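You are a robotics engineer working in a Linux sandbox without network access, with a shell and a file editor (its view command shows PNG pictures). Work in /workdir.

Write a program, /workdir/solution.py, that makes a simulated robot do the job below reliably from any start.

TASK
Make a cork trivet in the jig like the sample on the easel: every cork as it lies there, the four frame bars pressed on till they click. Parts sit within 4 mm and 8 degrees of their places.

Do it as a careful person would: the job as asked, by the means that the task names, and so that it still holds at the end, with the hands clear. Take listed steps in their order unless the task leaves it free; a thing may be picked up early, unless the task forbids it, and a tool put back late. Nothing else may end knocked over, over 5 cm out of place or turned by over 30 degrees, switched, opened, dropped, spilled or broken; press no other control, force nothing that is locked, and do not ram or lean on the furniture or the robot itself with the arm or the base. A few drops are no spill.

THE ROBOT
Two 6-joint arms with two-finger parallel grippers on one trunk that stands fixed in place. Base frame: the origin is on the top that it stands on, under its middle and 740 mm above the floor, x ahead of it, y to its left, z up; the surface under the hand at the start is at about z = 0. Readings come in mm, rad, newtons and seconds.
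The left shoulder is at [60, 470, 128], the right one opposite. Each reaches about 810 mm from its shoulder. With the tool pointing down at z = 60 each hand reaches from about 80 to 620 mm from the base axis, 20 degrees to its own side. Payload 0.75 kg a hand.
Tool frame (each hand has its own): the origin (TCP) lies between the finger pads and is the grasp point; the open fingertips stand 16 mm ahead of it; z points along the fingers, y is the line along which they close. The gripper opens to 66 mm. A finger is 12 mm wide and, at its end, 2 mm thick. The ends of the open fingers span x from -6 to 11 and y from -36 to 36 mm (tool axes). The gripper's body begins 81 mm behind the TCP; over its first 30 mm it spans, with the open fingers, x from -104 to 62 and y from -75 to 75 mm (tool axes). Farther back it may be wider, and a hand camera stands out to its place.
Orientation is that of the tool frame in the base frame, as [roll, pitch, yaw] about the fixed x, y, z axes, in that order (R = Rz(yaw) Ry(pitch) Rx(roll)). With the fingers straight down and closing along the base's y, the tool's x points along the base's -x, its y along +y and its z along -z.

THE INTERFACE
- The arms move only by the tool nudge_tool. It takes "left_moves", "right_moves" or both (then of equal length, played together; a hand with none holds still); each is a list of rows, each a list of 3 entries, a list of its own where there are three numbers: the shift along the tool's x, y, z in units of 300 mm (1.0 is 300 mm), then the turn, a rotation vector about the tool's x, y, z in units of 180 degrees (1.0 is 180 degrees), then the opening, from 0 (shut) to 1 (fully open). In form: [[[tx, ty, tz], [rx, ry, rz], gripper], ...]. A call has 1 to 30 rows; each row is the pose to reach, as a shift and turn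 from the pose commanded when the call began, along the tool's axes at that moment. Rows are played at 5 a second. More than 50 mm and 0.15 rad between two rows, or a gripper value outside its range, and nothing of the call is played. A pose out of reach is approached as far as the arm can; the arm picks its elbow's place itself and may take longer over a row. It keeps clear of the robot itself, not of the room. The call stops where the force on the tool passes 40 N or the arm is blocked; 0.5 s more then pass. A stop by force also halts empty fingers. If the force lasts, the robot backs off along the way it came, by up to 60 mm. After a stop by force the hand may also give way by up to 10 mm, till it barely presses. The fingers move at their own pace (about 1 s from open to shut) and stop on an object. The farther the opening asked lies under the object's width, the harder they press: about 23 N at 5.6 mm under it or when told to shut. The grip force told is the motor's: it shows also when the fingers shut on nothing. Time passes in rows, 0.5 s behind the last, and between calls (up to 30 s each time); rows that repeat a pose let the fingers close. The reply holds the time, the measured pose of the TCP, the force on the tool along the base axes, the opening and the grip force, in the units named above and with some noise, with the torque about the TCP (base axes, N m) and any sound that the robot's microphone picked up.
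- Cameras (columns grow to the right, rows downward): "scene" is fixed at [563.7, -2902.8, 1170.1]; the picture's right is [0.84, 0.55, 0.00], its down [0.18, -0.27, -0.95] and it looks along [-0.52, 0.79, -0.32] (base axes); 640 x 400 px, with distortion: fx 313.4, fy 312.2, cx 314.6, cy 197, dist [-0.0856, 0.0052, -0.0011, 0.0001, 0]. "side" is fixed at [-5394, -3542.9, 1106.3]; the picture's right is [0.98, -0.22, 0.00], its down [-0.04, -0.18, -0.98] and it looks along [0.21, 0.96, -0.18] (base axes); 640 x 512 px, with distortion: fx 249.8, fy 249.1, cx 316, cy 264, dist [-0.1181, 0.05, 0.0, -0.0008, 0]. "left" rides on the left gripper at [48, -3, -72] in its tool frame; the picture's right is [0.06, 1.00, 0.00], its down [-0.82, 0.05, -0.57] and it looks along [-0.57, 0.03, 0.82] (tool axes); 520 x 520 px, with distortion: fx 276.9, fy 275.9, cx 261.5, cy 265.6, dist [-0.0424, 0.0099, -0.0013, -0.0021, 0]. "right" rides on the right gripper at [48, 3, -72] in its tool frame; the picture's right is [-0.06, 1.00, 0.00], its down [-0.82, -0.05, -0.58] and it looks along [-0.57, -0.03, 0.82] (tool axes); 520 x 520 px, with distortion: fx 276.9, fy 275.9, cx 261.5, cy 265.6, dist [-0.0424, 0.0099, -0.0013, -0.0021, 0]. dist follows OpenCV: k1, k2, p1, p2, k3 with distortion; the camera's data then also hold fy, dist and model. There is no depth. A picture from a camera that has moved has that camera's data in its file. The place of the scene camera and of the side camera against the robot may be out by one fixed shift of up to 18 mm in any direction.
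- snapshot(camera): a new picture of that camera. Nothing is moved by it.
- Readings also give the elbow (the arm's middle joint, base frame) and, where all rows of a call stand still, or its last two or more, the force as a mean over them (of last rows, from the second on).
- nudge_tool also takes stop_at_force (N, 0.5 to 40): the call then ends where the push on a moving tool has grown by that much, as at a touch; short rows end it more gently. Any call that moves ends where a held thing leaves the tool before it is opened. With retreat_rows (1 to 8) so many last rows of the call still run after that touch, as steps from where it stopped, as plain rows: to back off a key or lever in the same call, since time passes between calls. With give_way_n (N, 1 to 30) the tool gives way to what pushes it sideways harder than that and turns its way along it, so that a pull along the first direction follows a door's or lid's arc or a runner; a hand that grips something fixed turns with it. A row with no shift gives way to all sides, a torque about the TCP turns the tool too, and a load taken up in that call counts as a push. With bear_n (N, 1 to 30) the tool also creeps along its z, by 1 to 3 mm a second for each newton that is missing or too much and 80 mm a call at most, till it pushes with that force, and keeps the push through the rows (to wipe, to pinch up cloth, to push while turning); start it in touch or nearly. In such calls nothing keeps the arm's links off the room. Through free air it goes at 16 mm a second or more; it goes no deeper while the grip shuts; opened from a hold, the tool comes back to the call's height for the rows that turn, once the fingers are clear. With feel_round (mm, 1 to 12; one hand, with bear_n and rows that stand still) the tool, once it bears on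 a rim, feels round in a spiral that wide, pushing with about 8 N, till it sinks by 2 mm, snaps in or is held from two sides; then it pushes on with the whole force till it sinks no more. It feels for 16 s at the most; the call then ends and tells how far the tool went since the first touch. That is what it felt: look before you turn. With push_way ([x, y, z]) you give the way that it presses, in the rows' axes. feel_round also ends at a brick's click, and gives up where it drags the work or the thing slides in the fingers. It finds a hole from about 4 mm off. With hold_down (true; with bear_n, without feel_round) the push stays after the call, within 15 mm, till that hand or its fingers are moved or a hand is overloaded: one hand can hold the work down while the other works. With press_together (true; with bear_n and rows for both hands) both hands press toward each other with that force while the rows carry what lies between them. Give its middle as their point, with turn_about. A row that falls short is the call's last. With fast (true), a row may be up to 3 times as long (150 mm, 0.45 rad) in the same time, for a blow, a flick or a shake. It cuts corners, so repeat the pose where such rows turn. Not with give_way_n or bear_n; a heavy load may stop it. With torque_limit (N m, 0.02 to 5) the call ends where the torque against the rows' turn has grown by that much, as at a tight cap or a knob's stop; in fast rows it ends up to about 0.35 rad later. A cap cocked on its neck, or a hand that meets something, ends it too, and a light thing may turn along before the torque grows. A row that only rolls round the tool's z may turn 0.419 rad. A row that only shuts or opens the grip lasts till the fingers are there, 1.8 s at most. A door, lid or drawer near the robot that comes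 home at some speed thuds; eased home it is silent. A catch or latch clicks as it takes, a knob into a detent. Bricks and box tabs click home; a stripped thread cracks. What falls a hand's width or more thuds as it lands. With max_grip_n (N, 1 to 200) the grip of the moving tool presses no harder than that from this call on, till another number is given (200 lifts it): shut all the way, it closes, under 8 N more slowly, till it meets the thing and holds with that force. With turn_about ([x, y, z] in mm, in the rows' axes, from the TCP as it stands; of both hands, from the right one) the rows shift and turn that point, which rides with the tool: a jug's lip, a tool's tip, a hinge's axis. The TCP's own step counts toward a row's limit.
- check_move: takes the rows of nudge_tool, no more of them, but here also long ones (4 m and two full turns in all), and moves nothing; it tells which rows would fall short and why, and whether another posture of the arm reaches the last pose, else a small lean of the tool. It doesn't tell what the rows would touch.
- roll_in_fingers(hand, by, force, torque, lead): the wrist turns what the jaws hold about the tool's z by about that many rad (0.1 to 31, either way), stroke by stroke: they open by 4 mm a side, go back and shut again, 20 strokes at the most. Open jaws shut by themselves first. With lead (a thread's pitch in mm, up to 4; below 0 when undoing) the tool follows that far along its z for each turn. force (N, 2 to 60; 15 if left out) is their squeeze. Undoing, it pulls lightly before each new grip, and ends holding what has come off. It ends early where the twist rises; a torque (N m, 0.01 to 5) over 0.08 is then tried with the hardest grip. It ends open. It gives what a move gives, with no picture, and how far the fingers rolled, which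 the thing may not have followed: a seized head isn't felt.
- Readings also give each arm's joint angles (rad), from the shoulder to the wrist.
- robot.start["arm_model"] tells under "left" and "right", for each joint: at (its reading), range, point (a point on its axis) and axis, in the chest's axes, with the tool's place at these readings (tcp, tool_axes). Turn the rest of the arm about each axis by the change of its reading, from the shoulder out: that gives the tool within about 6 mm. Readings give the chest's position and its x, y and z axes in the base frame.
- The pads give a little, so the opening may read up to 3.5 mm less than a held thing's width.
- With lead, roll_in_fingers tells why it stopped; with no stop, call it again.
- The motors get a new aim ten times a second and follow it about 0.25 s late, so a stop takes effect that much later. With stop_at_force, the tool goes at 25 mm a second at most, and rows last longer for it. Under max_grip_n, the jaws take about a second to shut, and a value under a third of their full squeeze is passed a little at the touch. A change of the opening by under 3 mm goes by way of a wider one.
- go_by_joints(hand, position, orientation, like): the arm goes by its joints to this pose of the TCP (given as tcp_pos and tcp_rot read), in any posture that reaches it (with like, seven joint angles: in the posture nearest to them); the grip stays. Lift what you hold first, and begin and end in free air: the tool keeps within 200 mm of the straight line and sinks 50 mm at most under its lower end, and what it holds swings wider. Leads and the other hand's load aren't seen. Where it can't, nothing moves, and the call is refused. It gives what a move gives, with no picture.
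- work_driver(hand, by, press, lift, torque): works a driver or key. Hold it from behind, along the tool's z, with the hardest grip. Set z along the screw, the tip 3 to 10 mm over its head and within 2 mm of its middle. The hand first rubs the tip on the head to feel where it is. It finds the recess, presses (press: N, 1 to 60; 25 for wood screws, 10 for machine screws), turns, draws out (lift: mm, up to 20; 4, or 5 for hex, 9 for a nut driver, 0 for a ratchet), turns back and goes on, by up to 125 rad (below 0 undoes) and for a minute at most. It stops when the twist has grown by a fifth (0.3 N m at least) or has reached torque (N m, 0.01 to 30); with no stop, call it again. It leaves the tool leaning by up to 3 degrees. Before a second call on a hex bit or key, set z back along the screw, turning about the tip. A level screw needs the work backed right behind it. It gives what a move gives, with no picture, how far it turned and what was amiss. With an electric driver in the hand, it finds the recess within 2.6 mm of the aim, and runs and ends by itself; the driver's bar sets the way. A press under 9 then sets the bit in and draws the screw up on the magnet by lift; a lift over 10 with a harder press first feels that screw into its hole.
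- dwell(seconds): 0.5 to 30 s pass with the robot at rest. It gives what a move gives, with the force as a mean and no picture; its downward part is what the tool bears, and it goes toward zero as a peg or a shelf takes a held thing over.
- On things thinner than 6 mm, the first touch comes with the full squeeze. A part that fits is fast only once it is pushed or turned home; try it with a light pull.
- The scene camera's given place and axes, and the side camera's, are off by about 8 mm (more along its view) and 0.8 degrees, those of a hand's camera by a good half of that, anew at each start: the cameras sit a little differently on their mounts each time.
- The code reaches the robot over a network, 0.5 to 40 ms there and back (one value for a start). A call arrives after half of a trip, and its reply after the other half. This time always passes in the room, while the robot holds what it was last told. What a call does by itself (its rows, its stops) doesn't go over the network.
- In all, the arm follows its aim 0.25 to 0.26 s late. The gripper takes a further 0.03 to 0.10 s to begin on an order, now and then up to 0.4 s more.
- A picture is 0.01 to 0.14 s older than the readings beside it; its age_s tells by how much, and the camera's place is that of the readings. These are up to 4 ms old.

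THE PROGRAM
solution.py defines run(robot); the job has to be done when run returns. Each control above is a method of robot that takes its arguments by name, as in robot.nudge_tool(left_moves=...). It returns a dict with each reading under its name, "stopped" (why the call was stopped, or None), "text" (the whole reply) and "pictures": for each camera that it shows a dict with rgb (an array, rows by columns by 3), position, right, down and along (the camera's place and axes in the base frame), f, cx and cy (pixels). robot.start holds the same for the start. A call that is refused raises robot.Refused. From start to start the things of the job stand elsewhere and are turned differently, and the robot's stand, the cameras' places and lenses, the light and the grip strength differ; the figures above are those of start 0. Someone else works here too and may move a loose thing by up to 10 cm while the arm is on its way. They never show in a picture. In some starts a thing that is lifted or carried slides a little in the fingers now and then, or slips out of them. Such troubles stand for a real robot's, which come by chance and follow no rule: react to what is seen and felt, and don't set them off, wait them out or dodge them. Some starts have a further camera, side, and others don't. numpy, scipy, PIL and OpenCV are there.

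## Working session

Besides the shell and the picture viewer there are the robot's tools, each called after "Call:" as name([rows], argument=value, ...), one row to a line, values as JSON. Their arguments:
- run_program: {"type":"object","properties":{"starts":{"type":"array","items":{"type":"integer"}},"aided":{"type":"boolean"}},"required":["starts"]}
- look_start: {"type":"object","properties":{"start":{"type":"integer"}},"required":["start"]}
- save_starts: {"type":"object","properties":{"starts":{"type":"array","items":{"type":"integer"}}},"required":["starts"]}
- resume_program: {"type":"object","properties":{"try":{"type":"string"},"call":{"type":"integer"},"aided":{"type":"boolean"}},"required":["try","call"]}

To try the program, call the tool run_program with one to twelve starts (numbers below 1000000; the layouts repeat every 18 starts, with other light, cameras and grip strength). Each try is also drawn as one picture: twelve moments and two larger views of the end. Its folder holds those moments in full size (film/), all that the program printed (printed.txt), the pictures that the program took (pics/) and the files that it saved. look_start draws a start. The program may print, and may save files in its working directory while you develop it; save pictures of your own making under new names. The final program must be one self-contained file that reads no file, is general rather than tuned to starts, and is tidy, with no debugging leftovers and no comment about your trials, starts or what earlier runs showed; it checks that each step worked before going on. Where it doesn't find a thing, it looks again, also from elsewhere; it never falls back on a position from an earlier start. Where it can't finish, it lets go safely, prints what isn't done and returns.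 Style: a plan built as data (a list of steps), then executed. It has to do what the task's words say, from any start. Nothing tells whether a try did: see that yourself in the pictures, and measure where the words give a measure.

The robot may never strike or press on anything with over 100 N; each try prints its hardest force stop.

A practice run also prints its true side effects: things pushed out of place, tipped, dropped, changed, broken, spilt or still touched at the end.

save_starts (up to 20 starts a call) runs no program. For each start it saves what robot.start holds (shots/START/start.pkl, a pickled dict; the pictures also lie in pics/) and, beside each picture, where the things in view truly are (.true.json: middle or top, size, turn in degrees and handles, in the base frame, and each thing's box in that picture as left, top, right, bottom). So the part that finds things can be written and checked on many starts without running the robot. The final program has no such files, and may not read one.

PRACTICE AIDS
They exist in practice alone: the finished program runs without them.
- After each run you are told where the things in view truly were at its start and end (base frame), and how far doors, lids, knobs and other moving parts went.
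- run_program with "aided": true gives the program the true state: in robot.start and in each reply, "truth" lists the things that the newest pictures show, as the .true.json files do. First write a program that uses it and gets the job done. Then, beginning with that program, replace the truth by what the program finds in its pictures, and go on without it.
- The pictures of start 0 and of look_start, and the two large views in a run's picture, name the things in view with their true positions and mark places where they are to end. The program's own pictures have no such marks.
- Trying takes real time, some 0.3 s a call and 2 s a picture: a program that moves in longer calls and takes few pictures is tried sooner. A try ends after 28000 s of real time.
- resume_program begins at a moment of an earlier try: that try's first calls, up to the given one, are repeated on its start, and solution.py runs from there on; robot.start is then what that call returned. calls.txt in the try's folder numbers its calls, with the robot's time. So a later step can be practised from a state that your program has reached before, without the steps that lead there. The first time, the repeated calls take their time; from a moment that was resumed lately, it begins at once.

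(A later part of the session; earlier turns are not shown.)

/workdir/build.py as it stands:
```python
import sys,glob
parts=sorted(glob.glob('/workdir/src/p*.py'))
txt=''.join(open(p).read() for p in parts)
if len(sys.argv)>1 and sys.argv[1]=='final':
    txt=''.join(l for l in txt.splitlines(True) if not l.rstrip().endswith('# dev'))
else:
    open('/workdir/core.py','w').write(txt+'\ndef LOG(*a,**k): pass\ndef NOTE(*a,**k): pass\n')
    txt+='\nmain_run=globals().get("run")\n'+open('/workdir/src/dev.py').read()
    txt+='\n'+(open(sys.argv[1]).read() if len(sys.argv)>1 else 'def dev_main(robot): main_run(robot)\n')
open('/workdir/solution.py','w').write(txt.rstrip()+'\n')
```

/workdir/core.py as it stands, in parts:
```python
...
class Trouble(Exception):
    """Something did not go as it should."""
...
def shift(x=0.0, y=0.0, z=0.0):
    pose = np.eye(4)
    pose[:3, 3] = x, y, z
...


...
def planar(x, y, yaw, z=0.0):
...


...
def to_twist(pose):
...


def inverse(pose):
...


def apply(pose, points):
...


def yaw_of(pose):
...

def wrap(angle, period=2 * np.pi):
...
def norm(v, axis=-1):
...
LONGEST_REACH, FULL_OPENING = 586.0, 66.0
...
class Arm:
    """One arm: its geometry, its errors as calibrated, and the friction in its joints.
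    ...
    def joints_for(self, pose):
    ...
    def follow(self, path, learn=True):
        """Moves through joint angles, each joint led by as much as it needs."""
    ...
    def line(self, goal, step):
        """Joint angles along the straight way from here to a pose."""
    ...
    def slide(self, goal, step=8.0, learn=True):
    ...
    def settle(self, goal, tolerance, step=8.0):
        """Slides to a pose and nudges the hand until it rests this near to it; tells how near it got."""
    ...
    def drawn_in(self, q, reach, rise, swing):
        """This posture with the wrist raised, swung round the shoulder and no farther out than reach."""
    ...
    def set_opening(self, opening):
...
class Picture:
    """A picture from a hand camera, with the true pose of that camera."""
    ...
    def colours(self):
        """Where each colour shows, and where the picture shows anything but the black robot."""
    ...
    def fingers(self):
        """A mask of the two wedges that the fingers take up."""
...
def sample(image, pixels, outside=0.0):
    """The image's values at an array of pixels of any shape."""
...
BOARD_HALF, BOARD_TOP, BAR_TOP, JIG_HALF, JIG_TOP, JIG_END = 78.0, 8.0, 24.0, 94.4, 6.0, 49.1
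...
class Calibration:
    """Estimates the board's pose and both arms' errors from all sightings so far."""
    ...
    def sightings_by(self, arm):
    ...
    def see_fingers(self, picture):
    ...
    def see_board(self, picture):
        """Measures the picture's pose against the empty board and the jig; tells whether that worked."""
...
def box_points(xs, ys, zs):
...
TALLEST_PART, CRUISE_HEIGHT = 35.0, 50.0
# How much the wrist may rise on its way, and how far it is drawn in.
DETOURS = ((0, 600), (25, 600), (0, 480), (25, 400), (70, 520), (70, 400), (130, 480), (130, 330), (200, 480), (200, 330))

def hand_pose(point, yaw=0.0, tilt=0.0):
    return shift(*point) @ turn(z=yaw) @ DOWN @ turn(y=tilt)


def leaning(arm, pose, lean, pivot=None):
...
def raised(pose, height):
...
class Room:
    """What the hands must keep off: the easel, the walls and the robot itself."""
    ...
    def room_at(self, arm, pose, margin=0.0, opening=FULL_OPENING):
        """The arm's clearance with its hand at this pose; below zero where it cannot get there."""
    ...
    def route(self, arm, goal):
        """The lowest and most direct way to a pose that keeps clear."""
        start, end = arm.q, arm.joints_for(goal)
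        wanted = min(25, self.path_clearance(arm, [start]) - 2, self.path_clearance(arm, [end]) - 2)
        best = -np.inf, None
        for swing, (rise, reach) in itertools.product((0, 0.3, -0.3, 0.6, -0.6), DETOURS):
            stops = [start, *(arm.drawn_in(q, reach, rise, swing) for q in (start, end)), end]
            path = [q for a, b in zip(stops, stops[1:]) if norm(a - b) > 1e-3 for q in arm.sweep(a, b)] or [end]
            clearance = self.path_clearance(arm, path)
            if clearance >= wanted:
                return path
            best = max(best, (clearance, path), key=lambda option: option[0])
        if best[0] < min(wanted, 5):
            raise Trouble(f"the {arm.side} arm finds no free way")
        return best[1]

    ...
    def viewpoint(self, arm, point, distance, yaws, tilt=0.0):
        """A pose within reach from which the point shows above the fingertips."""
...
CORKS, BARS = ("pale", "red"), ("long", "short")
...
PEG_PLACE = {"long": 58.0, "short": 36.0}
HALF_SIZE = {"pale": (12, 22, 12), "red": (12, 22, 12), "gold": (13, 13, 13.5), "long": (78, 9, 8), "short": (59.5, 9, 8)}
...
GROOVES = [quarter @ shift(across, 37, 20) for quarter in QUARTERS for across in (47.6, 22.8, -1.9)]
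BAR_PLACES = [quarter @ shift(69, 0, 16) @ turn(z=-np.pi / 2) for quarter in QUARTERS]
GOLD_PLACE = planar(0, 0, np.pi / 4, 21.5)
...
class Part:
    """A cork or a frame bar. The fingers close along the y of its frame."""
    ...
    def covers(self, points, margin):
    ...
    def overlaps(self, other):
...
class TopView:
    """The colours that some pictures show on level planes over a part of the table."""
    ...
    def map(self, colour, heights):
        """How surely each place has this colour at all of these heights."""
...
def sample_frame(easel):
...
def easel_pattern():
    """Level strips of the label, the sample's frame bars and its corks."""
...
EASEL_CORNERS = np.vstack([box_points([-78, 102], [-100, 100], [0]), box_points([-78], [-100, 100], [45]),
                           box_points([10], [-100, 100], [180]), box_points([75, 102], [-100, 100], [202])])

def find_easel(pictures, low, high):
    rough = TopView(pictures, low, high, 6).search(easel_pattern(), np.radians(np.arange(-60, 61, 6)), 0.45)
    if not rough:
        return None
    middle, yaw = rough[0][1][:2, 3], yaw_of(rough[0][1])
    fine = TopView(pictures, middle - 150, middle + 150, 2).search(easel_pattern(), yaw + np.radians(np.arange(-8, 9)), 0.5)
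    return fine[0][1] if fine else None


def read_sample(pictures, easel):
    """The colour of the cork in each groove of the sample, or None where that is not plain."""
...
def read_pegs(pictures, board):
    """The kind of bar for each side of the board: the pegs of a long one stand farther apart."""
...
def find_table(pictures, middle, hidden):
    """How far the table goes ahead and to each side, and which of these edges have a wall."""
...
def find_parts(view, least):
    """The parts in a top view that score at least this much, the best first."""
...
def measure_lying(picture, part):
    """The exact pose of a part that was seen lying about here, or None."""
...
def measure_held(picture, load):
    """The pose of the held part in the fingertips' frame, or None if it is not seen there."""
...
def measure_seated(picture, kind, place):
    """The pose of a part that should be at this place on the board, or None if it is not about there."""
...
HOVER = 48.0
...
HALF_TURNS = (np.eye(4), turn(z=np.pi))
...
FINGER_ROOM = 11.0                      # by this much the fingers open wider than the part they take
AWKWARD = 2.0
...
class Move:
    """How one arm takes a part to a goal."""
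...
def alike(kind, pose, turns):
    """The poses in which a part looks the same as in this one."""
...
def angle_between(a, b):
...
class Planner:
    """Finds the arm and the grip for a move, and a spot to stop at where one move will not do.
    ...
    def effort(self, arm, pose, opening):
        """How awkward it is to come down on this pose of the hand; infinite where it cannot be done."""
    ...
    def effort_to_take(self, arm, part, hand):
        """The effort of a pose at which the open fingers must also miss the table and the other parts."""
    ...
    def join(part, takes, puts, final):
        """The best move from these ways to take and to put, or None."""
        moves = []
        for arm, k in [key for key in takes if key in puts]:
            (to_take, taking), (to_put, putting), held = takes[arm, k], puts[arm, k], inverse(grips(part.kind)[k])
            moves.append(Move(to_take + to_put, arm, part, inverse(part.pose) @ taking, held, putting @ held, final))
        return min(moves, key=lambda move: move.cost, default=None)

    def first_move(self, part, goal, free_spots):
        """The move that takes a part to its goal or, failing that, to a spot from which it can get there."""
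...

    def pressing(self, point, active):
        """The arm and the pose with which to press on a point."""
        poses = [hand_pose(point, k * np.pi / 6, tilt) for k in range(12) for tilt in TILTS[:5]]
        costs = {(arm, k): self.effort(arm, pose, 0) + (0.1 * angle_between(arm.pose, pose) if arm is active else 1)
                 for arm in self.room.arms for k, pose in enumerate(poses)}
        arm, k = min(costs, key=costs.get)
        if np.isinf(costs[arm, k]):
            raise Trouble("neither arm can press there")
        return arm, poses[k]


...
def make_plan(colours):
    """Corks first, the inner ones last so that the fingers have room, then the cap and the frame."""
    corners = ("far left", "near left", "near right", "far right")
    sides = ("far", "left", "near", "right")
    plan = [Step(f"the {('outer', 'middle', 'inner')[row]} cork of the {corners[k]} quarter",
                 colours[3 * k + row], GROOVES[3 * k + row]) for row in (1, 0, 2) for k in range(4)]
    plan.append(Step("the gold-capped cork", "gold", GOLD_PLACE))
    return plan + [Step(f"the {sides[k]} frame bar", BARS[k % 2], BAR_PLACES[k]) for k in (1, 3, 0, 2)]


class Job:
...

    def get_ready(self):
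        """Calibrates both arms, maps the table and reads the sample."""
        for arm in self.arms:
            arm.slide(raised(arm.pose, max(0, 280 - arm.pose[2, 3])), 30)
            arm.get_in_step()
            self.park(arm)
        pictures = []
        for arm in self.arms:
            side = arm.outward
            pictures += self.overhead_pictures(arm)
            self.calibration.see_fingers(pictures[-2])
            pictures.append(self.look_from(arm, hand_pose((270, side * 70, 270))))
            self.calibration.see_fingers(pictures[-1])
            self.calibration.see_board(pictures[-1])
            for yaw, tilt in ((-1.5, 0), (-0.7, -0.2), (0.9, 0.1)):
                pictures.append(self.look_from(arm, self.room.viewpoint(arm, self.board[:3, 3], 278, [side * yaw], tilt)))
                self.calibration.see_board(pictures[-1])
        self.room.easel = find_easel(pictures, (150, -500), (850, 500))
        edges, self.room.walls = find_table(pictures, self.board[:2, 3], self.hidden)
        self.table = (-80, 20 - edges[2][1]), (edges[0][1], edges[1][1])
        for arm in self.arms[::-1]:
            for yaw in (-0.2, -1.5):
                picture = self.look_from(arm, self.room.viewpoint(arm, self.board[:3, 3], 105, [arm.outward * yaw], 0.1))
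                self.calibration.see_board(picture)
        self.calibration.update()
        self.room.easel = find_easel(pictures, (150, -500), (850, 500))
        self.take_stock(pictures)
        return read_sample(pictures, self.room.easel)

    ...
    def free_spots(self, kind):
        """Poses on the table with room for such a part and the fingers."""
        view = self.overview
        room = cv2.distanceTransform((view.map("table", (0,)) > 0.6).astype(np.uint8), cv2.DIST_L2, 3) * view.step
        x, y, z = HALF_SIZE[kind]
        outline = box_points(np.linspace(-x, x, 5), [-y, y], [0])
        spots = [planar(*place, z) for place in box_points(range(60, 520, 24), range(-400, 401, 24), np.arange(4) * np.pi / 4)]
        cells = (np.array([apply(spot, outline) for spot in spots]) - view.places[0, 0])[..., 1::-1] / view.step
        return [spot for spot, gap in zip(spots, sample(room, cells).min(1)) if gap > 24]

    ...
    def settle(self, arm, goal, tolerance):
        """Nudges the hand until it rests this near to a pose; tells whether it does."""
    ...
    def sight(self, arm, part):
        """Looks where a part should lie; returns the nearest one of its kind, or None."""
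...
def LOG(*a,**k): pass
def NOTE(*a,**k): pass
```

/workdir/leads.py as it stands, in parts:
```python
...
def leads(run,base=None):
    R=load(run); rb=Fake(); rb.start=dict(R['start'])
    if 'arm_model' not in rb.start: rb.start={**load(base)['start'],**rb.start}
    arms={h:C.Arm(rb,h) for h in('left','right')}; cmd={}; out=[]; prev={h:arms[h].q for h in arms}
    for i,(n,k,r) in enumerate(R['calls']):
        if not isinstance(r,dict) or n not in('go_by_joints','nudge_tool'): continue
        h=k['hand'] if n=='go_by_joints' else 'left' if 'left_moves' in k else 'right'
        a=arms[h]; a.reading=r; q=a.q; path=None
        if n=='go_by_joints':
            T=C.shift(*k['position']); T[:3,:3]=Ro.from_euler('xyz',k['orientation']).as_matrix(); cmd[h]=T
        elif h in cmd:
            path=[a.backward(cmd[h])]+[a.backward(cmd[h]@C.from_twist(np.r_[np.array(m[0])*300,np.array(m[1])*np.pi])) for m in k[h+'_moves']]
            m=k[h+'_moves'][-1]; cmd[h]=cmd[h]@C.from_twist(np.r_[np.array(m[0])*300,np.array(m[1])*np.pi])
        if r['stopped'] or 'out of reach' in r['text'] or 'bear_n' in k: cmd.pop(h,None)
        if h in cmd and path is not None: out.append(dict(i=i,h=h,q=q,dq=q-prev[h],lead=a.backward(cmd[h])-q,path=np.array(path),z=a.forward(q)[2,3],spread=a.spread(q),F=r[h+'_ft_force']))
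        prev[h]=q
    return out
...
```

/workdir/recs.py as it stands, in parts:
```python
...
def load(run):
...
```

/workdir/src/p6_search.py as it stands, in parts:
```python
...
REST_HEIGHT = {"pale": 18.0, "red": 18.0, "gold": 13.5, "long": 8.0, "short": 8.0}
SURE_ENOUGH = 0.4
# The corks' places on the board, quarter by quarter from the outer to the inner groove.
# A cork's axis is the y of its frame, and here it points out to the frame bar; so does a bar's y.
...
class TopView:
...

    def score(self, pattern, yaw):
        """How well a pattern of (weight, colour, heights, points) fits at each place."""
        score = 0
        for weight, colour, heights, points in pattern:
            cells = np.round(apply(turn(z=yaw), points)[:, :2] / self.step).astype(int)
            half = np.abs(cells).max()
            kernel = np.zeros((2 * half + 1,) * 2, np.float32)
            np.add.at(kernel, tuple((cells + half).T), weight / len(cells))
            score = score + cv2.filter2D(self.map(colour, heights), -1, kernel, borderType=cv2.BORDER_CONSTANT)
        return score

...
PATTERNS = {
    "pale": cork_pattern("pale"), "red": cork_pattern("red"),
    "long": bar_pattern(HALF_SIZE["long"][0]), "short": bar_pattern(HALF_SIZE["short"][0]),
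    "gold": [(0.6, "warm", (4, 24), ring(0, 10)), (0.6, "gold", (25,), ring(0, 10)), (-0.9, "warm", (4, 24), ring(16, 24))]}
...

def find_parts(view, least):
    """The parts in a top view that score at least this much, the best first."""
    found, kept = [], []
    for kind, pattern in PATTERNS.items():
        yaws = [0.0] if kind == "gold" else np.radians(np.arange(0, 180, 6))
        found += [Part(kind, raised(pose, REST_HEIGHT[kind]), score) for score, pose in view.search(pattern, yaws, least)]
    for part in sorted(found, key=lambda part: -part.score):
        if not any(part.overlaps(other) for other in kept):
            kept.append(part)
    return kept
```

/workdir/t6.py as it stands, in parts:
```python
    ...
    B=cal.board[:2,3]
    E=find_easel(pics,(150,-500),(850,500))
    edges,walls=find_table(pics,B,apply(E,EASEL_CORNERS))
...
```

```bash
cd /workdir; python - <<'E'
p='/workdir/src/p5_room.py'; t=open(p).read()
a=t.index("# How much the wrist may rise"); b=t.index("\n\n\ndef hand_pose")
t=t[:a]+'''# How far the wrist may be drawn in, raised and swung aside on its way; the lowest and shortest first.
DETOURS = sorted(itertools.product((600, 480, 400, 330), (0, 25, 70, 130, 200), (0, 0.3, -0.3, 0.6, -0.6)),
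                 key=lambda detour: -0.2 * detour[0] + detour[1] + 250 * abs(detour[2]))'''+t[b:]
t=t.replace('''        for swing, (rise, reach) in itertools.product((0, 0.3, -0.3, 0.6, -0.6), DETOURS):
            stops = [start, *(arm.drawn_in(q, reach, rise, swing) for q in (start, end)), end]
''','''        for detour in DETOURS:
            stops = [start, arm.drawn_in(start, *detour), arm.drawn_in(end, *detour), end]
''')
open(p,'w').write(t)
p='/workdir/src/p8_plans.py'; t=open(p).read()
t=t.replace("Move(to_take + to_put, arm","Move(to_take + to_put * (1.5 if final else 1), arm")
open(p,'w').write(t)
E
cat > src/p9_job.py <<'E'
# ---------------------------------------------------------------------------- the job

MOST_TRIES = 5
LIKELY = 0.55                           # the score from which a part is more than a guess
ON_PEGS = 12.0                          # a bar less high than this over its seat has the pegs in its holes


@dataclass
class Step:
    """One thing to do: a method of the job and, for most, a kind of part and its pose on the board."""
    action: str
    name: str
    kind: str = None
    place: np.ndarray = None
    done: bool = False
    tries: int = 0


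def make_plan(colours, bars):
    """The corks, the inner ones last so that the fingers have room; then the frame, the short bars first."""
    quarters, sides = ("far left", "near left", "near right", "far right"), ("far", "left", "near", "right")
    plan = [Step("put", f"laying the {row} cork of the {quarters[k]} quarter", colours[3 * k + n], GROOVES[3 * k + n])
            for n, row in ((1, "middle"), (0, "outer"), (2, "inner")) for k in range(4)]
    plan += [Step("put", "standing the gold-capped cork", "gold", GOLD_PLACE), Step("inspect", "checking the corks")]
    for k in sorted(range(4), key=lambda k: bars[k] == "long"):
        plan += [Step("put", f"setting the {sides[k]} bar on its pegs", bars[k], BAR_PLACES[k]),
                 Step("press", f"pressing the {sides[k]} bar home", bars[k], BAR_PLACES[k])]
    return plan + [Step("inspect", "checking the trivet")]


def sits_well(kind, offset):
    """Whether a part at this pose, taken from its place, can stay as it is."""
    x, y, z = offset[:3, 3]
    if kind in CORKS:
        return abs(x) < 3 and -1.8 < y < 5.5 and abs(z) < 3 and abs(yaw_of(offset)) < 0.1
    if kind in BARS:
        return np.hypot(x, y) < 3.5 and height_of_holes(kind, offset) < ON_PEGS
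    return np.hypot(x, y) < 3.5 and abs(z) < 4


def height_of_holes(kind, offset):
    return apply(offset, box_points([-PEG_PLACE[kind], PEG_PLACE[kind]], [0], [0]))[:, 2].max()


class Job:
    def __init__(self, robot):
        self.arms = [Arm(robot, side) for side in ("left", "right")]
        self.calibration = Calibration(self.arms)
        self.room = Room(self.arms)
        self.loose = []                 # the parts last seen lying about
        self.planner = Planner(self.room, self.loose)
        self.plan = [Step("get_ready", "finding the jig, the sample and the parts")]
        self.active = None              # the arm at work; the other one is parked
        self.table = None               # the table's least and greatest x and y
        self.overview = None
        self.mishaps = []               # where the hand was when something went wrong
        self.clicks_before = 0

    @property
    def board(self):
        return self.calibration.board

    @property
    def hidden(self):
        return apply(self.room.easel, EASEL_CORNERS)

    @property
    def clicks(self):
        return sum(arm.clicks for arm in self.arms)

    @property
    def seated(self):
        """The steps whose parts are on the board."""
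        return [step for step in self.plan if step.action == "put" and step.done]

    def board_in(self, picture):
        return self.calibration.board_in(picture, [Part(step.kind, step.place) for step in self.seated if step.kind in BARS])

    def off_board(self, part):
        return np.abs(apply(inverse(self.board), part.place)[:2]).max() > BOARD_HALF + 5

    # ------------------------------------------------------------------------ moving and looking

    def park(self, arm):
        self.room.travel(arm, hand_pose((330, arm.outward * 400, 280)))

    def travel(self, arm, pose):
        if self.active not in (None, arm):
            self.park(self.active)
        self.active = arm
        self.room.travel(arm, pose)

    def pictures_from(self, arm, poses):
        """Pictures from those of these poses that the arm can get to."""
        for pose in poses:
            if pose is not None and self.room.room_at(arm, pose) > 10:
                with suppress(Trouble):
                    arm.grip = 1.0
                    self.travel(arm, pose)
                    yield Picture(arm)

    def pictures_of(self, arm, point, distance, angles):
        """Pictures of a point with the hand at these yaws (towards its own side) and tilts."""
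        return self.pictures_from(arm, (self.room.viewpoint(arm, point, distance, [arm.outward * yaw], tilt)
                                        for yaw, tilt in angles))

    def overhead_pictures(self, arm):
        return self.pictures_from(arm, [hand_pose((290, arm.outward * 240, 490), 0, tilt) @ shift(z=215)
                                        for tilt in (0.5, 0.05, -0.4)])

    def arms_for(self, point):
        """Both arms, the one that is handier for this point first."""
        return sorted(self.arms, key=lambda arm: norm(arm.shoulder[:2] - point[:2]) - 150 * (arm is self.active))

    # ------------------------------------------------------------------------ getting ready

    def calibrate(self, arm):
        """Looks at the fingers, and at the board from above and from three sides; returns the pictures."""
        pictures = []
        above = [hand_pose((x, arm.outward * y, 270)) for x, y in ((270, 70), (330, 20), (220, 20), (300, 160))]
        for picture in self.pictures_from(arm, above):
            pictures.append(picture)
            if self.calibration.see_fingers(picture) & self.calibration.see_board(picture):
                break
        if not self.calibration.sightings_by(arm):
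            raise Trouble("the board is not to be seen")
        angles = ((-1.5, 0), (-0.7, -0.2), (0.9, 0.1), (0.3, -0.2), (-1.1, 0.2), (0, 0.2), (-2.0, 0))
        for picture in self.pictures_of(arm, self.board[:3, 3], 278, angles):
            pictures.append(picture)
            if self.calibration.see_board(picture) and self.calibration.sightings_by(arm) >= 4:
                return pictures
        raise Trouble("the board is seen from too few sides")

    def get_ready(self, step):
        """Calibrates both arms, maps the table, reads the sample and draws up the rest of the plan."""
        for arm in self.arms:
            with suppress(Trouble):
                arm.slide(raised(arm.pose, max(0, 280 - arm.pose[2, 3])), 30)
            self.park(arm)
        pictures, close = [], []
        for arm in self.arms:
            pictures += self.overhead_pictures(arm)
            self.calibration.see_fingers(pictures[-2])
            pictures += self.calibrate(arm)
        self.room.easel = find_easel(pictures)
        edges, self.room.walls = find_table(pictures, self.board[:2, 3], self.hidden)
        self.table = (-80, 20 - edges[2][1]), (edges[0][1], edges[1][1])
        for arm in self.arms[::-1]:
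            for picture in self.pictures_of(arm, self.board[:3, 3], 105, ((-0.2, 0.1), (-1.5, 0.1))):
                self.calibration.see_board(picture)
                close.append(picture)
        self.room.easel = find_easel(pictures)
        self.take_stock(pictures)
        self.plan += make_plan(self.read_colours(pictures), read_pegs(close, self.board))
        LOG("plan", "".join(step.kind[0] for step in self.plan if step.kind), self.board[:2, 3], self.room.easel[:2, 3])  # dev

    def read_colours(self, pictures):
        """The sample's colours; while any is in doubt, the hands look at it from before its face."""
        middle = sample_frame(self.room.easel)[:3, 3]
        angles = [(yaw + np.pi, tilt) for tilt in (0, 0.3) for yaw in (0.4, -0.4)] + [(0, -0.9), (0.4, -0.9)]
        more = (picture for arm in self.arms_for(middle) for picture in self.pictures_of(arm, middle, 220, angles))
        while None in (colours := read_sample(pictures, self.room.easel)):
            pictures = pictures + [next(more, None)]
            if pictures[-1] is None:
                raise Trouble("the sample cannot be made out")
        return colours

    # ------------------------------------------------------------------------ keeping track of the parts

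    def note(self, view, least=0.5):
        """Notes the parts that a view shows off the board, in place of those noted there before."""
        parts = [part for part in find_parts(view, least) if self.off_board(part)]
        for part in parts:
            known = [other for other in self.loose if other.overlaps(part)]
            if part.score > LIKELY or all(other.score < part.score for other in known):
                self.loose[:] = [other for other in self.loose if other not in known] + [part]
        LOG("  noted", " ".join(f"{p.kind[0]}({p.place[0]:.0f},{p.place[1]:.0f}){100 * p.score:.0f}" for p in parts))  # dev
        return parts

    def take_stock(self, pictures):
        self.overview = TopView(pictures, *self.table, 3, self.hidden)
        self.note(self.overview)

    def note_around(self, picture, point, reach, least=0.5):
        return self.note(TopView([picture], point[:2] - reach, point[:2] + reach, 2.5, self.hidden), least)

    def search(self):
        """Looks over the table bit by bit: where things went wrong, then all of it from above, then closer."""
        (near, right), (far, left) = self.table
        for point in self.mishaps[::-1][:2]:
            yield self.look_at(point)
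        yield self.take_stock([picture for arm in self.arms for picture in self.overhead_pictures(arm)])
        for y, x in itertools.product(np.linspace(right + 130, left - 130, 5), (far - 130, (near + far) / 2, near + 150)):
            yield self.look_at(np.array([x, y, 0]))

    def look_at(self, point):
        angles = [(yaw, tilt) for tilt in (0, -0.5) for yaw in (0, -1.5, 1.5, np.pi)]
        pictures = (picture for arm in self.arms_for(point) for picture in self.pictures_of(arm, point, 250, angles))
        for picture in itertools.islice(pictures, 2):
            self.note_around(picture, point, 240)

    def candidate(self, kind, goal):
        """The nearest part of this kind that is known; where none is, it is searched for."""
        for _ in itertools.chain([None], self.search()):
            parts = [part for part in self.loose if part.kind == kind]
            if parts:
                return min(parts, key=lambda part: (self.off_board(part), part.score < LIKELY, norm(part.place - goal[:3, 3])))
        raise Trouble("no such part is to be found")

    def free_spots(self, kind):
        """Poses on the table with room for such a part and the fingers."""
        view, (x, y, z) = self.overview, HALF_SIZE[kind]
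        free = view.map("table", (0,)) > 0.6
        for part in self.loose:
            free &= ~part.covers(view.places, 0)
        room = cv2.distanceTransform(free.astype(np.uint8), cv2.DIST_L2, 3) * view.step
        outline = box_points(np.linspace(-x, x, 5), [-y, y], [0])
        spots = [planar(*place, z) for place in box_points(range(60, 520, 24), range(-400, 401, 24), np.arange(6) * np.pi / 6)]
        cells = (np.array([apply(spot, outline) for spot in spots]) - view.places[0, 0])[..., 1::-1] / view.step
        return [spot for spot, gap in zip(spots, sample(room, cells).min(1)) if gap > 24]

    # ------------------------------------------------------------------------ taking

    def approach(self, kind, goal):
        """Brings a hand over a part of this kind, following it if it was moved; returns the move for it."""
        for _ in range(8):
            part = self.candidate(kind, goal)
            move = self.planner.first_move(part, goal, self.free_spots)
            if move is None:
                self.loose.remove(part)
                continue
            LOG("  move", move.arm.side, move.cost, move.final, part.place, part.score)  # dev
            move.arm.grip = 1.0
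            self.travel(move.arm, raised(move.taking, HOVER))
            picture = Picture(move.arm)
            NOTE("hover", kind=kind, guess=part.pose, errors=move.arm.errors.copy(), board=self.board)  # dev
            self.loose.remove(part)
            seen = [other for other in self.note_around(picture, part.place, 140, 0.42)
                    if other.kind == kind and norm((other.place - part.place)[:2]) < 20]
            pose = None
            for guess in seen + [part]:
                spin = wrap(yaw_of(guess.pose) - yaw_of(part.pose), np.pi) * (kind != "gold")
                pose = measure_lying(picture, Part(kind, planar(*guess.place[:2], yaw_of(part.pose) + spin, part.place[2])))
                if pose is not None:
                    break
            if pose is None:
                self.mishaps.append(part.place)
                self.loose[:] = [other for other in self.loose if other not in seen]
                continue
            stayed = angle_between(pose, part.pose) < 0.2
            part.pose, part.score = pose, 1.0
            self.loose[:] = [other for other in self.loose if not other.overlaps(part)] + [part]
            if stayed and self.planner.effort_to_take(move.arm, part, move.taking) < move.cost + 1.5:
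                return move
            LOG("  replan", stayed, self.planner.effort_to_take(move.arm, part, move.taking))  # dev
        raise Trouble("no such part could be got at")

    def take(self, move):
        arm, part = move.arm, move.part
        arm.grip = (part.width + FINGER_ROOM) / FULL_OPENING
        arm.settle(raised(move.taking, 24), 1.5, 12)
        pose = measure_lying(Picture(arm), part)
        NOTE("near", kind=part.kind, guess=part.pose, errors=arm.errors.copy(), board=self.board)  # dev
        if pose is None or norm((pose - part.pose)[:2, 3]) > 6:
            raise Trouble("the part is not where it was")
        part.pose = pose
        if arm.settle(move.taking, 1.3, 5) > 4:
            raise Trouble("the fingers do not get down to the part")
        arm.set_opening(0)
        LOG("  gripped", arm.opening, (arm.pose - move.taking)[:3, 3])  # dev
        if not -4.5 < arm.opening - part.width < 1.5:
            raise Trouble("the fingers have not closed on the part as they should")
        self.loose.remove(part)
        arm.load = Part(part.kind, move.held)
        arm.slide(raised(move.taking, HOVER), 10)
        if part.kind in BARS:
            self.see_load(arm, Picture(arm))

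    # ------------------------------------------------------------------------ putting

    def see_load(self, arm, picture):
        """Checks that the hand still has its part, and notes how that lies in the fingers now."""
        NOTE("held", kind=arm.load.kind, guess=arm.load.pose, errors=arm.errors.copy(), board=self.board)  # dev
        if arm.opening < arm.load.width - 5:
            raise Trouble("the part has slipped out of the fingers")
        pose = measure_held(picture, arm.load)
        if pose is not None:
            arm.load.pose = pose

    def aim(self, move):
        """The hand's pose with its part at the goal, and the board's pose, as the camera sees them now."""
        picture = Picture(move.arm)
        self.see_load(move.arm, picture)
        board = self.board_in(picture)
        return board @ inverse(self.board) @ move.goal @ inverse(move.arm.load.pose), board

    def let_go(self, arm):
        """Opens just enough to free the part, rises and opens wide."""
        width, arm.load = arm.load.width, None
        arm.set_opening(width + 5)
        hand = arm.pose
        arm.slide(raised(hand, 22), 5)
        arm.grip = 1.0
        arm.slide(raised(hand, HOVER), 10)
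        arm.set_opening(FULL_OPENING)

    def lay_down(self, arm, spot):
        """Lays the held part on the table."""
        self.travel(arm, raised(spot @ inverse(arm.load.pose), HOVER))
        self.see_load(arm, Picture(arm))
        kind, hand = arm.load.kind, spot @ inverse(arm.load.pose)
        arm.settle(raised(hand, 15), 2.5, 10)
        arm.slide(hand, 4)
        self.loose.append(Part(kind, planar(*spot[:2, 3], yaw_of(spot), HALF_SIZE[kind][2])))
        self.let_go(arm)

    def seat_cork(self, move, place):
        """Lowers a cork into its groove, or the gold-capped one into its hollow."""
        arm = move.arm
        hand, _ = self.aim(move)
        arm.settle(raised(hand, 26), 1.5, 10)
        hand, board = self.aim(move)
        if arm.load.kind in CORKS:      # a little out from the groove's end wall
            hand = shift(*1.2 * (board @ place)[:3, 1]) @ hand
        arm.settle(raised(hand, 24), 0.7)
        arm.slide(raised(hand, 0.5 if arm.load.kind in CORKS else 3), 4)
        LOG("  down", (arm.pose - hand)[:3, 3])  # dev
        if (arm.pose - hand)[2, 3] > 8:
            raise Trouble("the cork does not go down into its place")

    def seat_bar(self, move, place):
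        """Brings a bar in from outside, past the corks' ends, and lowers it till the pegs are in its holes."""
        arm, out = move.arm, (self.board @ place)[:3, 1]
        self.clicks_before = self.clicks
        for bias in (0, 0.8, -0.8, 0):
            hand, _ = self.aim(move)
            arm.settle(shift(*6 * out) @ raised(hand, 20), 1.5, 8)
            hand, _ = self.aim(move)
            arm.settle(shift(*bias * out) @ raised(hand, 19.5), 0.6, 2)
            arm.slide(shift(*bias * out) @ raised(hand, 8), 3)
            LOG("  down", (arm.pose - hand)[:3, 3])  # dev
            _, board = self.aim(move)
            offset = inverse(board @ place) @ arm.pose @ arm.load.pose
            LOG("  bar at", to_twist(offset), height_of_holes(arm.load.kind, offset))  # dev
            if self.clicks > self.clicks_before or height_of_holes(arm.load.kind, offset) < ON_PEGS:
                return
            arm.slide(raised(hand, 26), 4)
        raise Trouble("the bar does not go onto its pegs")

    def check(self, step, pictures):
        """Whether a picture shows the step's part sitting well. One that sits badly is noted as loose."""
        seen = None
        for picture in pictures:
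            place = self.board_in(picture) @ step.place
            pose = measure_seated(picture, step.kind, place)
            NOTE("seated", kind=step.kind, guess=place, errors=picture.arm.errors.copy(), board=self.board)  # dev
            if pose is not None:
                LOG("  sits", step.name, to_twist(inverse(place) @ pose))  # dev
                if sits_well(step.kind, inverse(place) @ pose):
                    return True
                seen = pose
        if seen is not None:
            self.loose.append(Part(step.kind, seen))
        return False

    def closer_looks(self, step):
        point = (self.board @ step.place)[:3, 3]
        angles = [(yaw, 0.1) for yaw in (-0.2, -1.7, 1.3, -0.9)]
        pictures = (picture for arm in self.arms_for(point) for picture in self.pictures_of(arm, point, 80, angles))
        return itertools.islice(pictures, 3)

    def put(self, step):
        """Fetches a part and seats it, by way of the table if no one grip will do."""
        for _ in range(4):
            move = self.approach(step.kind, self.board @ step.place)
            try:
                self.take(move)
                if move.final:
                    self.travel(move.arm, raised(move.goal @ inverse(move.arm.load.pose), HOVER))
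                    (self.seat_bar if step.kind in BARS else self.seat_cork)(move, step.place)
                    self.let_go(move.arm)
                    break
                self.lay_down(move.arm, move.goal)
            except Trouble:
                self.planner.failures.append((move.arm, move.arm.pose))
                raise
        else:
            raise Trouble("the part cannot be brought within reach")
        if not self.check(step, itertools.chain([Picture(move.arm)], self.closer_looks(step))):
            raise Trouble("the part is not seen sitting in its place")

    def press(self, step):
        """Presses on a bar with shut fingers, in its middle and then over each peg, until it has clicked."""
        for along in np.array([0, -1, 1]) * PEG_PLACE[step.kind]:
            arm, top = self.planner.pressing(apply(self.board @ step.place, [along, 0, 8]), self.active)
            arm.grip = 1.0
            self.travel(arm, raised(top, HOVER))
            top = self.board_in(Picture(arm)) @ inverse(self.board) @ top
            arm.set_opening(0)
            arm.settle(raised(top, 16), 1.5)
            for depth in (10, 20, 32):
                arm.follow(arm.line(raised(top, -depth), 5) + [arm.joints_for(raised(top, -depth))], learn=False)
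                LOG("  press", depth, (arm.pose - top)[:3, 3], arm.reading[arm.side + "_ft_force"], self.clicks)  # dev
                if self.clicks > self.clicks_before:
                    break
            arm.slide(raised(top, 20), 6, learn=False)
            arm.slide(raised(top, HOVER), 10)
            if self.clicks > self.clicks_before:
                return
        raise Trouble("the bar has not clicked")

    def inspect(self, step):
        """Looks over all that is on the board; what does not sit well is to be done again."""
        arm = self.arms_for(self.board[:3, 3])[0]
        pictures = list(self.pictures_of(arm, self.board[:3, 3], 100, ((-0.2, 0.1), (-1.7, 0.1))))
        faults = [other for other in self.seated
                  if not self.check(other, itertools.chain(pictures, self.closer_looks(other)))]
        for other in faults:
            other.done = False
        if faults:
            raise Trouble("to be done again: " + ", ".join(other.name for other in faults))

    # ------------------------------------------------------------------------ running the plan

    def recover(self):
        """Gets the working hand clear, and lays what it still holds on the table."""
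        arm = self.active
        self.mishaps.append(arm.pose[:3, 3] * [1, 1, 0])
        if arm.load is not None and arm.opening < arm.load.width - 5:
            arm.load = None
        if arm.load is None and arm.grip == 0 and arm.opening > 3:
            with suppress(Trouble):
                arm.set_opening(arm.opening + 6)
        with suppress(Trouble):
            arm.slide(raised(arm.pose, max(0, 20 + HOVER - arm.pose[2, 3])), 8, learn=False)
        if arm.load is not None:
            self.lay_down(arm, self.planner.nearest_spot(arm, self.free_spots(arm.load.kind)))

    def execute(self):
        while step := next((step for step in self.plan if not step.done), None):
            if step.tries == MOST_TRIES:
                return
            step.tries += 1
            LOG("STEP", step.name, step.kind)  # dev
            NOTE("state", **self.dump())  # dev
            try:
                getattr(self, step.action)(step)
                step.done = True
            except Trouble as trouble:
                print(f"Trouble with {step.name}: {trouble}.")
                LOG("TROUBLE", trouble)  # dev
                for _ in range(3):
                    with suppress(Trouble):
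                        self.recover()
                        break

    def dump(self):  # dev
        return dict(errors=[a.errors.copy() for a in self.arms], band=[a.band.copy() for a in self.arms], board=self.board,  # dev
                    easel=self.room.easel, walls=self.room.walls, table=self.table, active=self.active and self.active.side,  # dev
                    loose=[(p.kind, p.pose, p.score) for p in self.loose], plan=[vars(s).copy() for s in self.plan],  # dev
                    commands=[a.command for a in self.arms], colours=[a.table_colours[-8:] for a in self.arms], mishaps=list(self.mishaps),  # dev
                    clicks=self.clicks - self.clicks_before, grips=[a.grip for a in self.arms])  # dev

    def finish(self):
        """Leaves both hands empty and clear, and tells what is not done."""
        for arm in self.arms:
            with suppress(Trouble):
                if arm.load is not None:
                    arm.slide(raised(arm.pose, HALF_SIZE[arm.load.kind][2] + 5 - apply(arm.pose, arm.load.place)[2]), 5)
                    self.let_go(arm)
            with suppress(Trouble):
                arm.grip = 1.0
                self.park(arm)
        undone = [step.name for step in self.plan if not step.done]
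        print("Not done: " + "; ".join(undone) + "." if undone else "The trivet is finished.")


def run(robot):
    job = Job(robot)
    job.execute()
    job.finish()
E
python - <<'E'
p='/workdir/src/p8_plans.py'; t=open(p).read()
t=t.replace('''    def pressing(self''','''    def nearest_spot(self, arm, spots):
        """The nearest of these spots at which the arm can lay down its load as it holds it."""
        for spot in sorted(spots, key=lambda spot: norm((spot - arm.pose)[:2, 3])):
            for pose in alike(arm.load.kind, spot, HALF_TURNS):
                if self.effort(arm, pose @ inverse(arm.load.pose), FULL_OPENING) < AWKWARD:
                    return pose
        raise Trouble("there is no room to lay the part down")

    def pressing(self''')
open(p,'w').write(t)
p='/workdir/src/p6_search.py'; t=open(p).read()
t=t.replace('''def find_easel(pictures, low, high):
    rough = TopView(pictures, low, high, 6).search(easel_pattern(), np.radians(np.arange(-60, 61, 6)), 0.45)
    if not rough:
        return None
    middle, yaw = rough[0][1][:2, 3], yaw_of(rough[0][1])
    fine = TopView(pictures, middle - 150, middle + 150, 2).search(easel_pattern(), yaw + np.radians(np.arange(-8, 9)), 0.5)
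    return fine[0][1] if fine else None
''','''def find_easel(pictures):
    """The easel's pose, from a coarse search before the robot and then a fine one."""
    pose = planar(500, 0, 0)
    for reach, step, turns in (((350, 500), 6, range(-60, 61, 6)), (150, 2, range(-8, 9))):
        view = TopView(pictures, pose[:2, 3] - reach, pose[:2, 3] + reach, step)
        hits = view.search(easel_pattern(), yaw_of(pose) + np.radians(turns), 0.45)
        if not hits:
            raise Trouble("the sample is not to be seen")
        pose = hits[0][1]
    return pose
''')
open(p,'w').write(t)
E
sed -i 's/find_easel(pics,(150,-500),(850,500))/find_easel(pics)/' t6.py
python build.py; python t7.py; python -m pyflakes core.py 2>/dev/null | head
```

```text
0  pL1.1 pL0.8 pL1.9 sR0.1[r0.1] sR2.9~[r0.0] lL0.5[l0.2] lL0.2[l0.1] clear 13 top 92 5s
1  rL0.8 sR1.0>(108,-16) sL1.1[l0.0] sR0.2[r0.1] lL0.5[l0.0] lL0.1[l0.1] clear 11 top 129 6s
2  rL0.9 sL1.6[l0.0] sR0.2[r0.1] lL0.5[l0.0] lL0.2[l0.1] clear 21 top 93 3s
3  rL1.1 rR0.7 rR0.6 rR0.7 pL0.7 pL0.7 sL0.7[l0.0] sR0.5[r0.1] lL0.2[l0.0] lL0.2[l0.1] clear 17 top 91 3s
4  rR0.3>(132,-16) rR0.6 sR0.0>(156,-40) sL0.1[l0.0] sR0.1[r0.1] lL0.7[l0.2] lL0.7[l0.1] clear 15 top 90 5s
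5  rL0.9 sR0.1>(180,8) sL0.1[l0.0] sR0.1[r0.1] lL0.1[l0.0] lL0.1[l0.1] clear 21 top 99 3s
6  rR0.1>(156,8) sL1.5[l0.0] sR0.1[r0.1] lL0.3[l0.0] lL0.2[l0.1] clear 14 top 92 4s
7  rL1.1 rR0.7 rR0.5 rR0.7 gR0.8 sR0.4>(180,8) sL0.0[l0.0] sR0.5[r0.1] lL0.2[l0.0] lL0.1[l0.1] clear 21 top 99 5s
8  pL1.0 sR0.4[r0.1] sR0.9[r0.1] lL0.0[l0.0] lL0.2[l0.1] clear 16 top 90 3s
9  rR0.0>(180,56) gR1.1 sR0.1>(180,8) sL0.1[l0.0] sR0.2[r0.1] lL1.9[l0.1] lL0.2[l0.1] clear 7 top 84 4s
10  pL1.1 pL0.8 pL0.0>(156,8) sR0.1[r0.1] sR0.2[r0.1] lL1.5[l0.3] lL0.3[l0.1] clear 10 top 92 4s
11  pL1.1 pL0.9 pL0.0>(156,8) sR0.4[r0.1] sR0.1[r0.1] lL1.0[l0.3] lL0.3[l0.1] clear 18 top 92 4s
12  gR1.6 sR0.2[r0.1] sR0.1[r0.1] lL0.2[l0.0] lL1.6~[l0.1] clear 12 top 91 4s
13  rR0.0>(180,8) gR0.6 sL1.0[l0.0] sR0.1[r0.1] lL0.0[l0.0] lL0.1[l0.1] clear 17 top 98 4s
14  sR0.9[r0.2] sR0.1[r0.1] lL0.1[l0.0] lL0.9[l0.1] clear 19 top 91 3s
15  rL1.3 sR0.0>(180,8) sL0.1[l0.0] sR0.2[r0.1] lL0.0[l0.0] lL1.1[l0.1] clear 16 top 92 4s
16  rR0.7 rR0.6 rR0.7 gR0.9 sR0.6>(180,8) sL0.0[l0.0] sR0.5[r0.1] lL1.3[l0.1] lL0.2[l0.1] clear 19 top 98 4s
17  pL0.7 sR1.5[r0.1] sR0.1[r0.1] lL0.1[l0.1] lL0.2[l0.1] clear 13 top 90 3s
```

```bash
cd /workdir; python - <<'E'
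p='/workdir/src/p6_search.py'; t=open(p).read()
t=t.replace('''    def score(self, pattern, yaw):''','''    def at(self, values, points):
        """A map's values at these points."""
        return sample(values, (points - self.places[0, 0])[..., 1::-1] / self.step)

    def score(self, pattern, yaw):''')
a=t.index('def find_parts'); b=t.index('    for part in sorted(found')
t=t[:a]+'''def find_parts(view, kinds, least):
    """The parts of these kinds that score at least this much in a top view, the best first."""
    found, kept = [], []
    for kind in kinds:
        ends = box_points([-HALF_SIZE[kind][0] - 8, HALF_SIZE[kind][0] + 8], [0], [0])
        for score, pose in view.search(PATTERNS[kind], [0.0] if kind == "gold" else np.radians(np.arange(0, 180, 6)), least):
            if kind in BARS and view.at(view.map("seen", (8,)), apply(pose, ends)).min() < 0.5:
                score = min(score, LIKELY)      # its length is not certain
            found.append(Part(kind, raised(pose, REST_HEIGHT[kind]), score))
'''+t[b:]
t=t.replace("SURE_ENOUGH = 0.4\n","SURE_ENOUGH, LIKELY = 0.4, 0.55         # the share of edges, and the score, above which a part is believed\n")
open(p,'w').write(t)
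p='/workdir/src/p9_job.py'; t=open(p).read()
t=t.replace("LIKELY = 0.55                           # the score from which a part is more than a guess\n","")
a=t.index('    def note(self'); b=t.index('    def search(self')
t=t[:a]+'''    def note(self, view):
        """Notes the parts that a view shows off the board, in place of those noted there before."""
        parts = [part for part in find_parts(view, PATTERNS, 0.48) if self.off_board(part)]
        for part in parts:
            known = [other for other in self.loose if other.overlaps(part)]
            if part.score > LIKELY or all(other.score < part.score for other in known):
                self.loose[:] = [other for other in self.loose if other not in known] + [part]
        LOG("  noted", " ".join(f"{p.kind[0]}({p.place[0]:.0f},{p.place[1]:.0f}){100 * p.score:.0f}" for p in parts))  # dev

    def take_stock(self, pictures):
        self.overview = TopView(pictures, *self.table, 3, self.hidden)
        self.note(self.overview)

    def view_around(self, picture, point, reach):
        return TopView([picture], point[:2] - reach, point[:2] + reach, 2.0, self.hidden)

'''+t[b:]
t=t.replace("self.note_around(picture, point, 240)","self.note(self.view_around(picture, point, 220))")
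t=t.replace("part.score < LIKELY, norm","part.score <= LIKELY, norm")
t=t.replace('''        cells = (np.array([apply(spot, outline) for spot in spots]) - view.places[0, 0])[..., 1::-1] / view.step
        return [spot for spot, gap in zip(spots, sample(room, cells).min(1)) if gap > 24]
''','''        gaps = view.at(room, np.array([apply(spot, outline) for spot in spots])).min(1)
        return [spot for spot, gap in zip(spots, gaps) if gap > 24]
''')
a=t.index('    def approach(self'); b=t.index('    def take(self')
t=t[:a]+'''    def sight(self, picture, part):
        """The exact pose of a part that should lie about here, or None."""
        view = self.view_around(picture, part.place, max(HALF_SIZE[part.kind]) + 45)
        for guess in find_parts(view, [part.kind], 0.4) + [part]:
            if norm((guess.place - part.place)[:2]) < 20:
                yaw = yaw_of(part.pose) + wrap(yaw_of(guess.pose) - yaw_of(part.pose), np.pi) * (part.kind != "gold")
                pose = measure_lying(picture, Part(part.kind, planar(*guess.place[:2], yaw, part.place[2])))
                if pose is not None:
                    return pose
        return None

    def approach(self, kind, goal):
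        """Brings a hand over a part of this kind, following it if it was moved; returns the move for it."""
        for _ in range(8):
            part = self.candidate(kind, goal)
            move = self.planner.first_move(part, goal, self.free_spots)
            if move is None:
                self.loose.remove(part)
                continue
            LOG("  move", move.arm.side, move.cost, move.final, part.place, part.score)  # dev
            move.arm.grip = 1.0
            self.travel(move.arm, raised(move.taking, HOVER))
            picture = Picture(move.arm)
            NOTE("hover", kind=kind, guess=part.pose, errors=move.arm.errors.copy(), board=self.board)  # dev
            pose = self.sight(picture, part)
            if pose is None:
                self.loose.remove(part)
                self.mishaps.append(part.place)
                self.note(self.view_around(picture, part.place, 170))
                continue
            turned = angle_between(pose, part.pose) > 0.2
            part.pose, part.score = pose, 1.0
            if not turned and self.planner.effort_to_take(move.arm, part, move.taking) < move.cost + 1.5:
                return move
            LOG("  replan", turned, self.planner.effort_to_take(move.arm, part, move.taking))  # dev
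        raise Trouble("no such part could be got at")

'''+t[b:]
open(p,'w').write(t)
E
python build.py
```

```text
(no output)
```

Call:
run_program(starts=[8], aided=true)

```text
start 8: the program ran to its end; ended at 604 s after 463 calls; force stops 0; side effects: none; picture: runs/019_start8/film.png
truly, at the start (base frame, mm): red cork middle [294.0, -273.0, 18.0], turned 10.0 degrees; red cork middle [283.0, -210.0, 18.0], turned 10.0 degrees; red cork middle [239.0, -283.0, 18.0], turned 10.0 degrees; red cork middle [228.0, -220.0, 18.0], turned 10.0 degrees; long frame bar middle [377.0, 302.0, 8.0], turned -76.0 degrees; long frame bar middle [500.0, 236.0, 8.0], turned 153.0 degrees; short frame bar middle [517.0, -281.0, 8.0], turned 46.0 degrees; short frame bar middle [397.0, -306.0, 8.0], turned 50.0 degrees; sample trivet middle [518.0, -108.0, 98.0], turned -88.0 degrees; trivet board middle [270.0, 0.0, 12.0], turned -90.0 degrees; cork rest middle [196.0, 246.0, 5.0], turned -92.0 degrees; cork rest middle [262.0, -247.0, 5.0], turned -80.0 degrees
truly, at the end (base frame, mm): pale cork middle [233.0, -3.0, 20.0], turned 90.0 degrees; red cork middle [247.0, -38.0, 20.0], turned -180.0 degrees; pale cork middle [233.0, 46.0, 20.0], turned -90.0 degrees; pale cork middle [223.0, -38.0, 20.0], turned 0.0 degrees; red cork middle [293.0, 37.0, 20.0], turned -180.0 degrees; pale cork middle [307.0, -48.0, 20.0], turned -90.0 degrees; pale cork middle [317.0, 37.0, 20.0], turned 0.0 degrees; red cork middle [307.0, -23.0, 20.0], turned -90.0 degrees; pale cork middle [272.0, -38.0, 20.0], turned 0.0 degrees; pale cork middle [307.0, 0.0, 20.0], turned 90.0 degrees; red cork middle [233.0, 22.0, 20.0], turned -90.0 degrees;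 pale cork middle [268.0, 37.0, 20.0], turned 0.0 degrees; gold capped cork middle [271.0, 1.0, 22.0], turned -68.0 degrees; long frame bar middle [201.0, -1.0, 16.0], turned 90.0 degrees; long frame bar middle [339.0, -1.0, 16.0], turned 90.0 degrees; short frame bar middle [270.0, -70.0, 16.0], turned 90.0 degrees
The trivet is finished.
```

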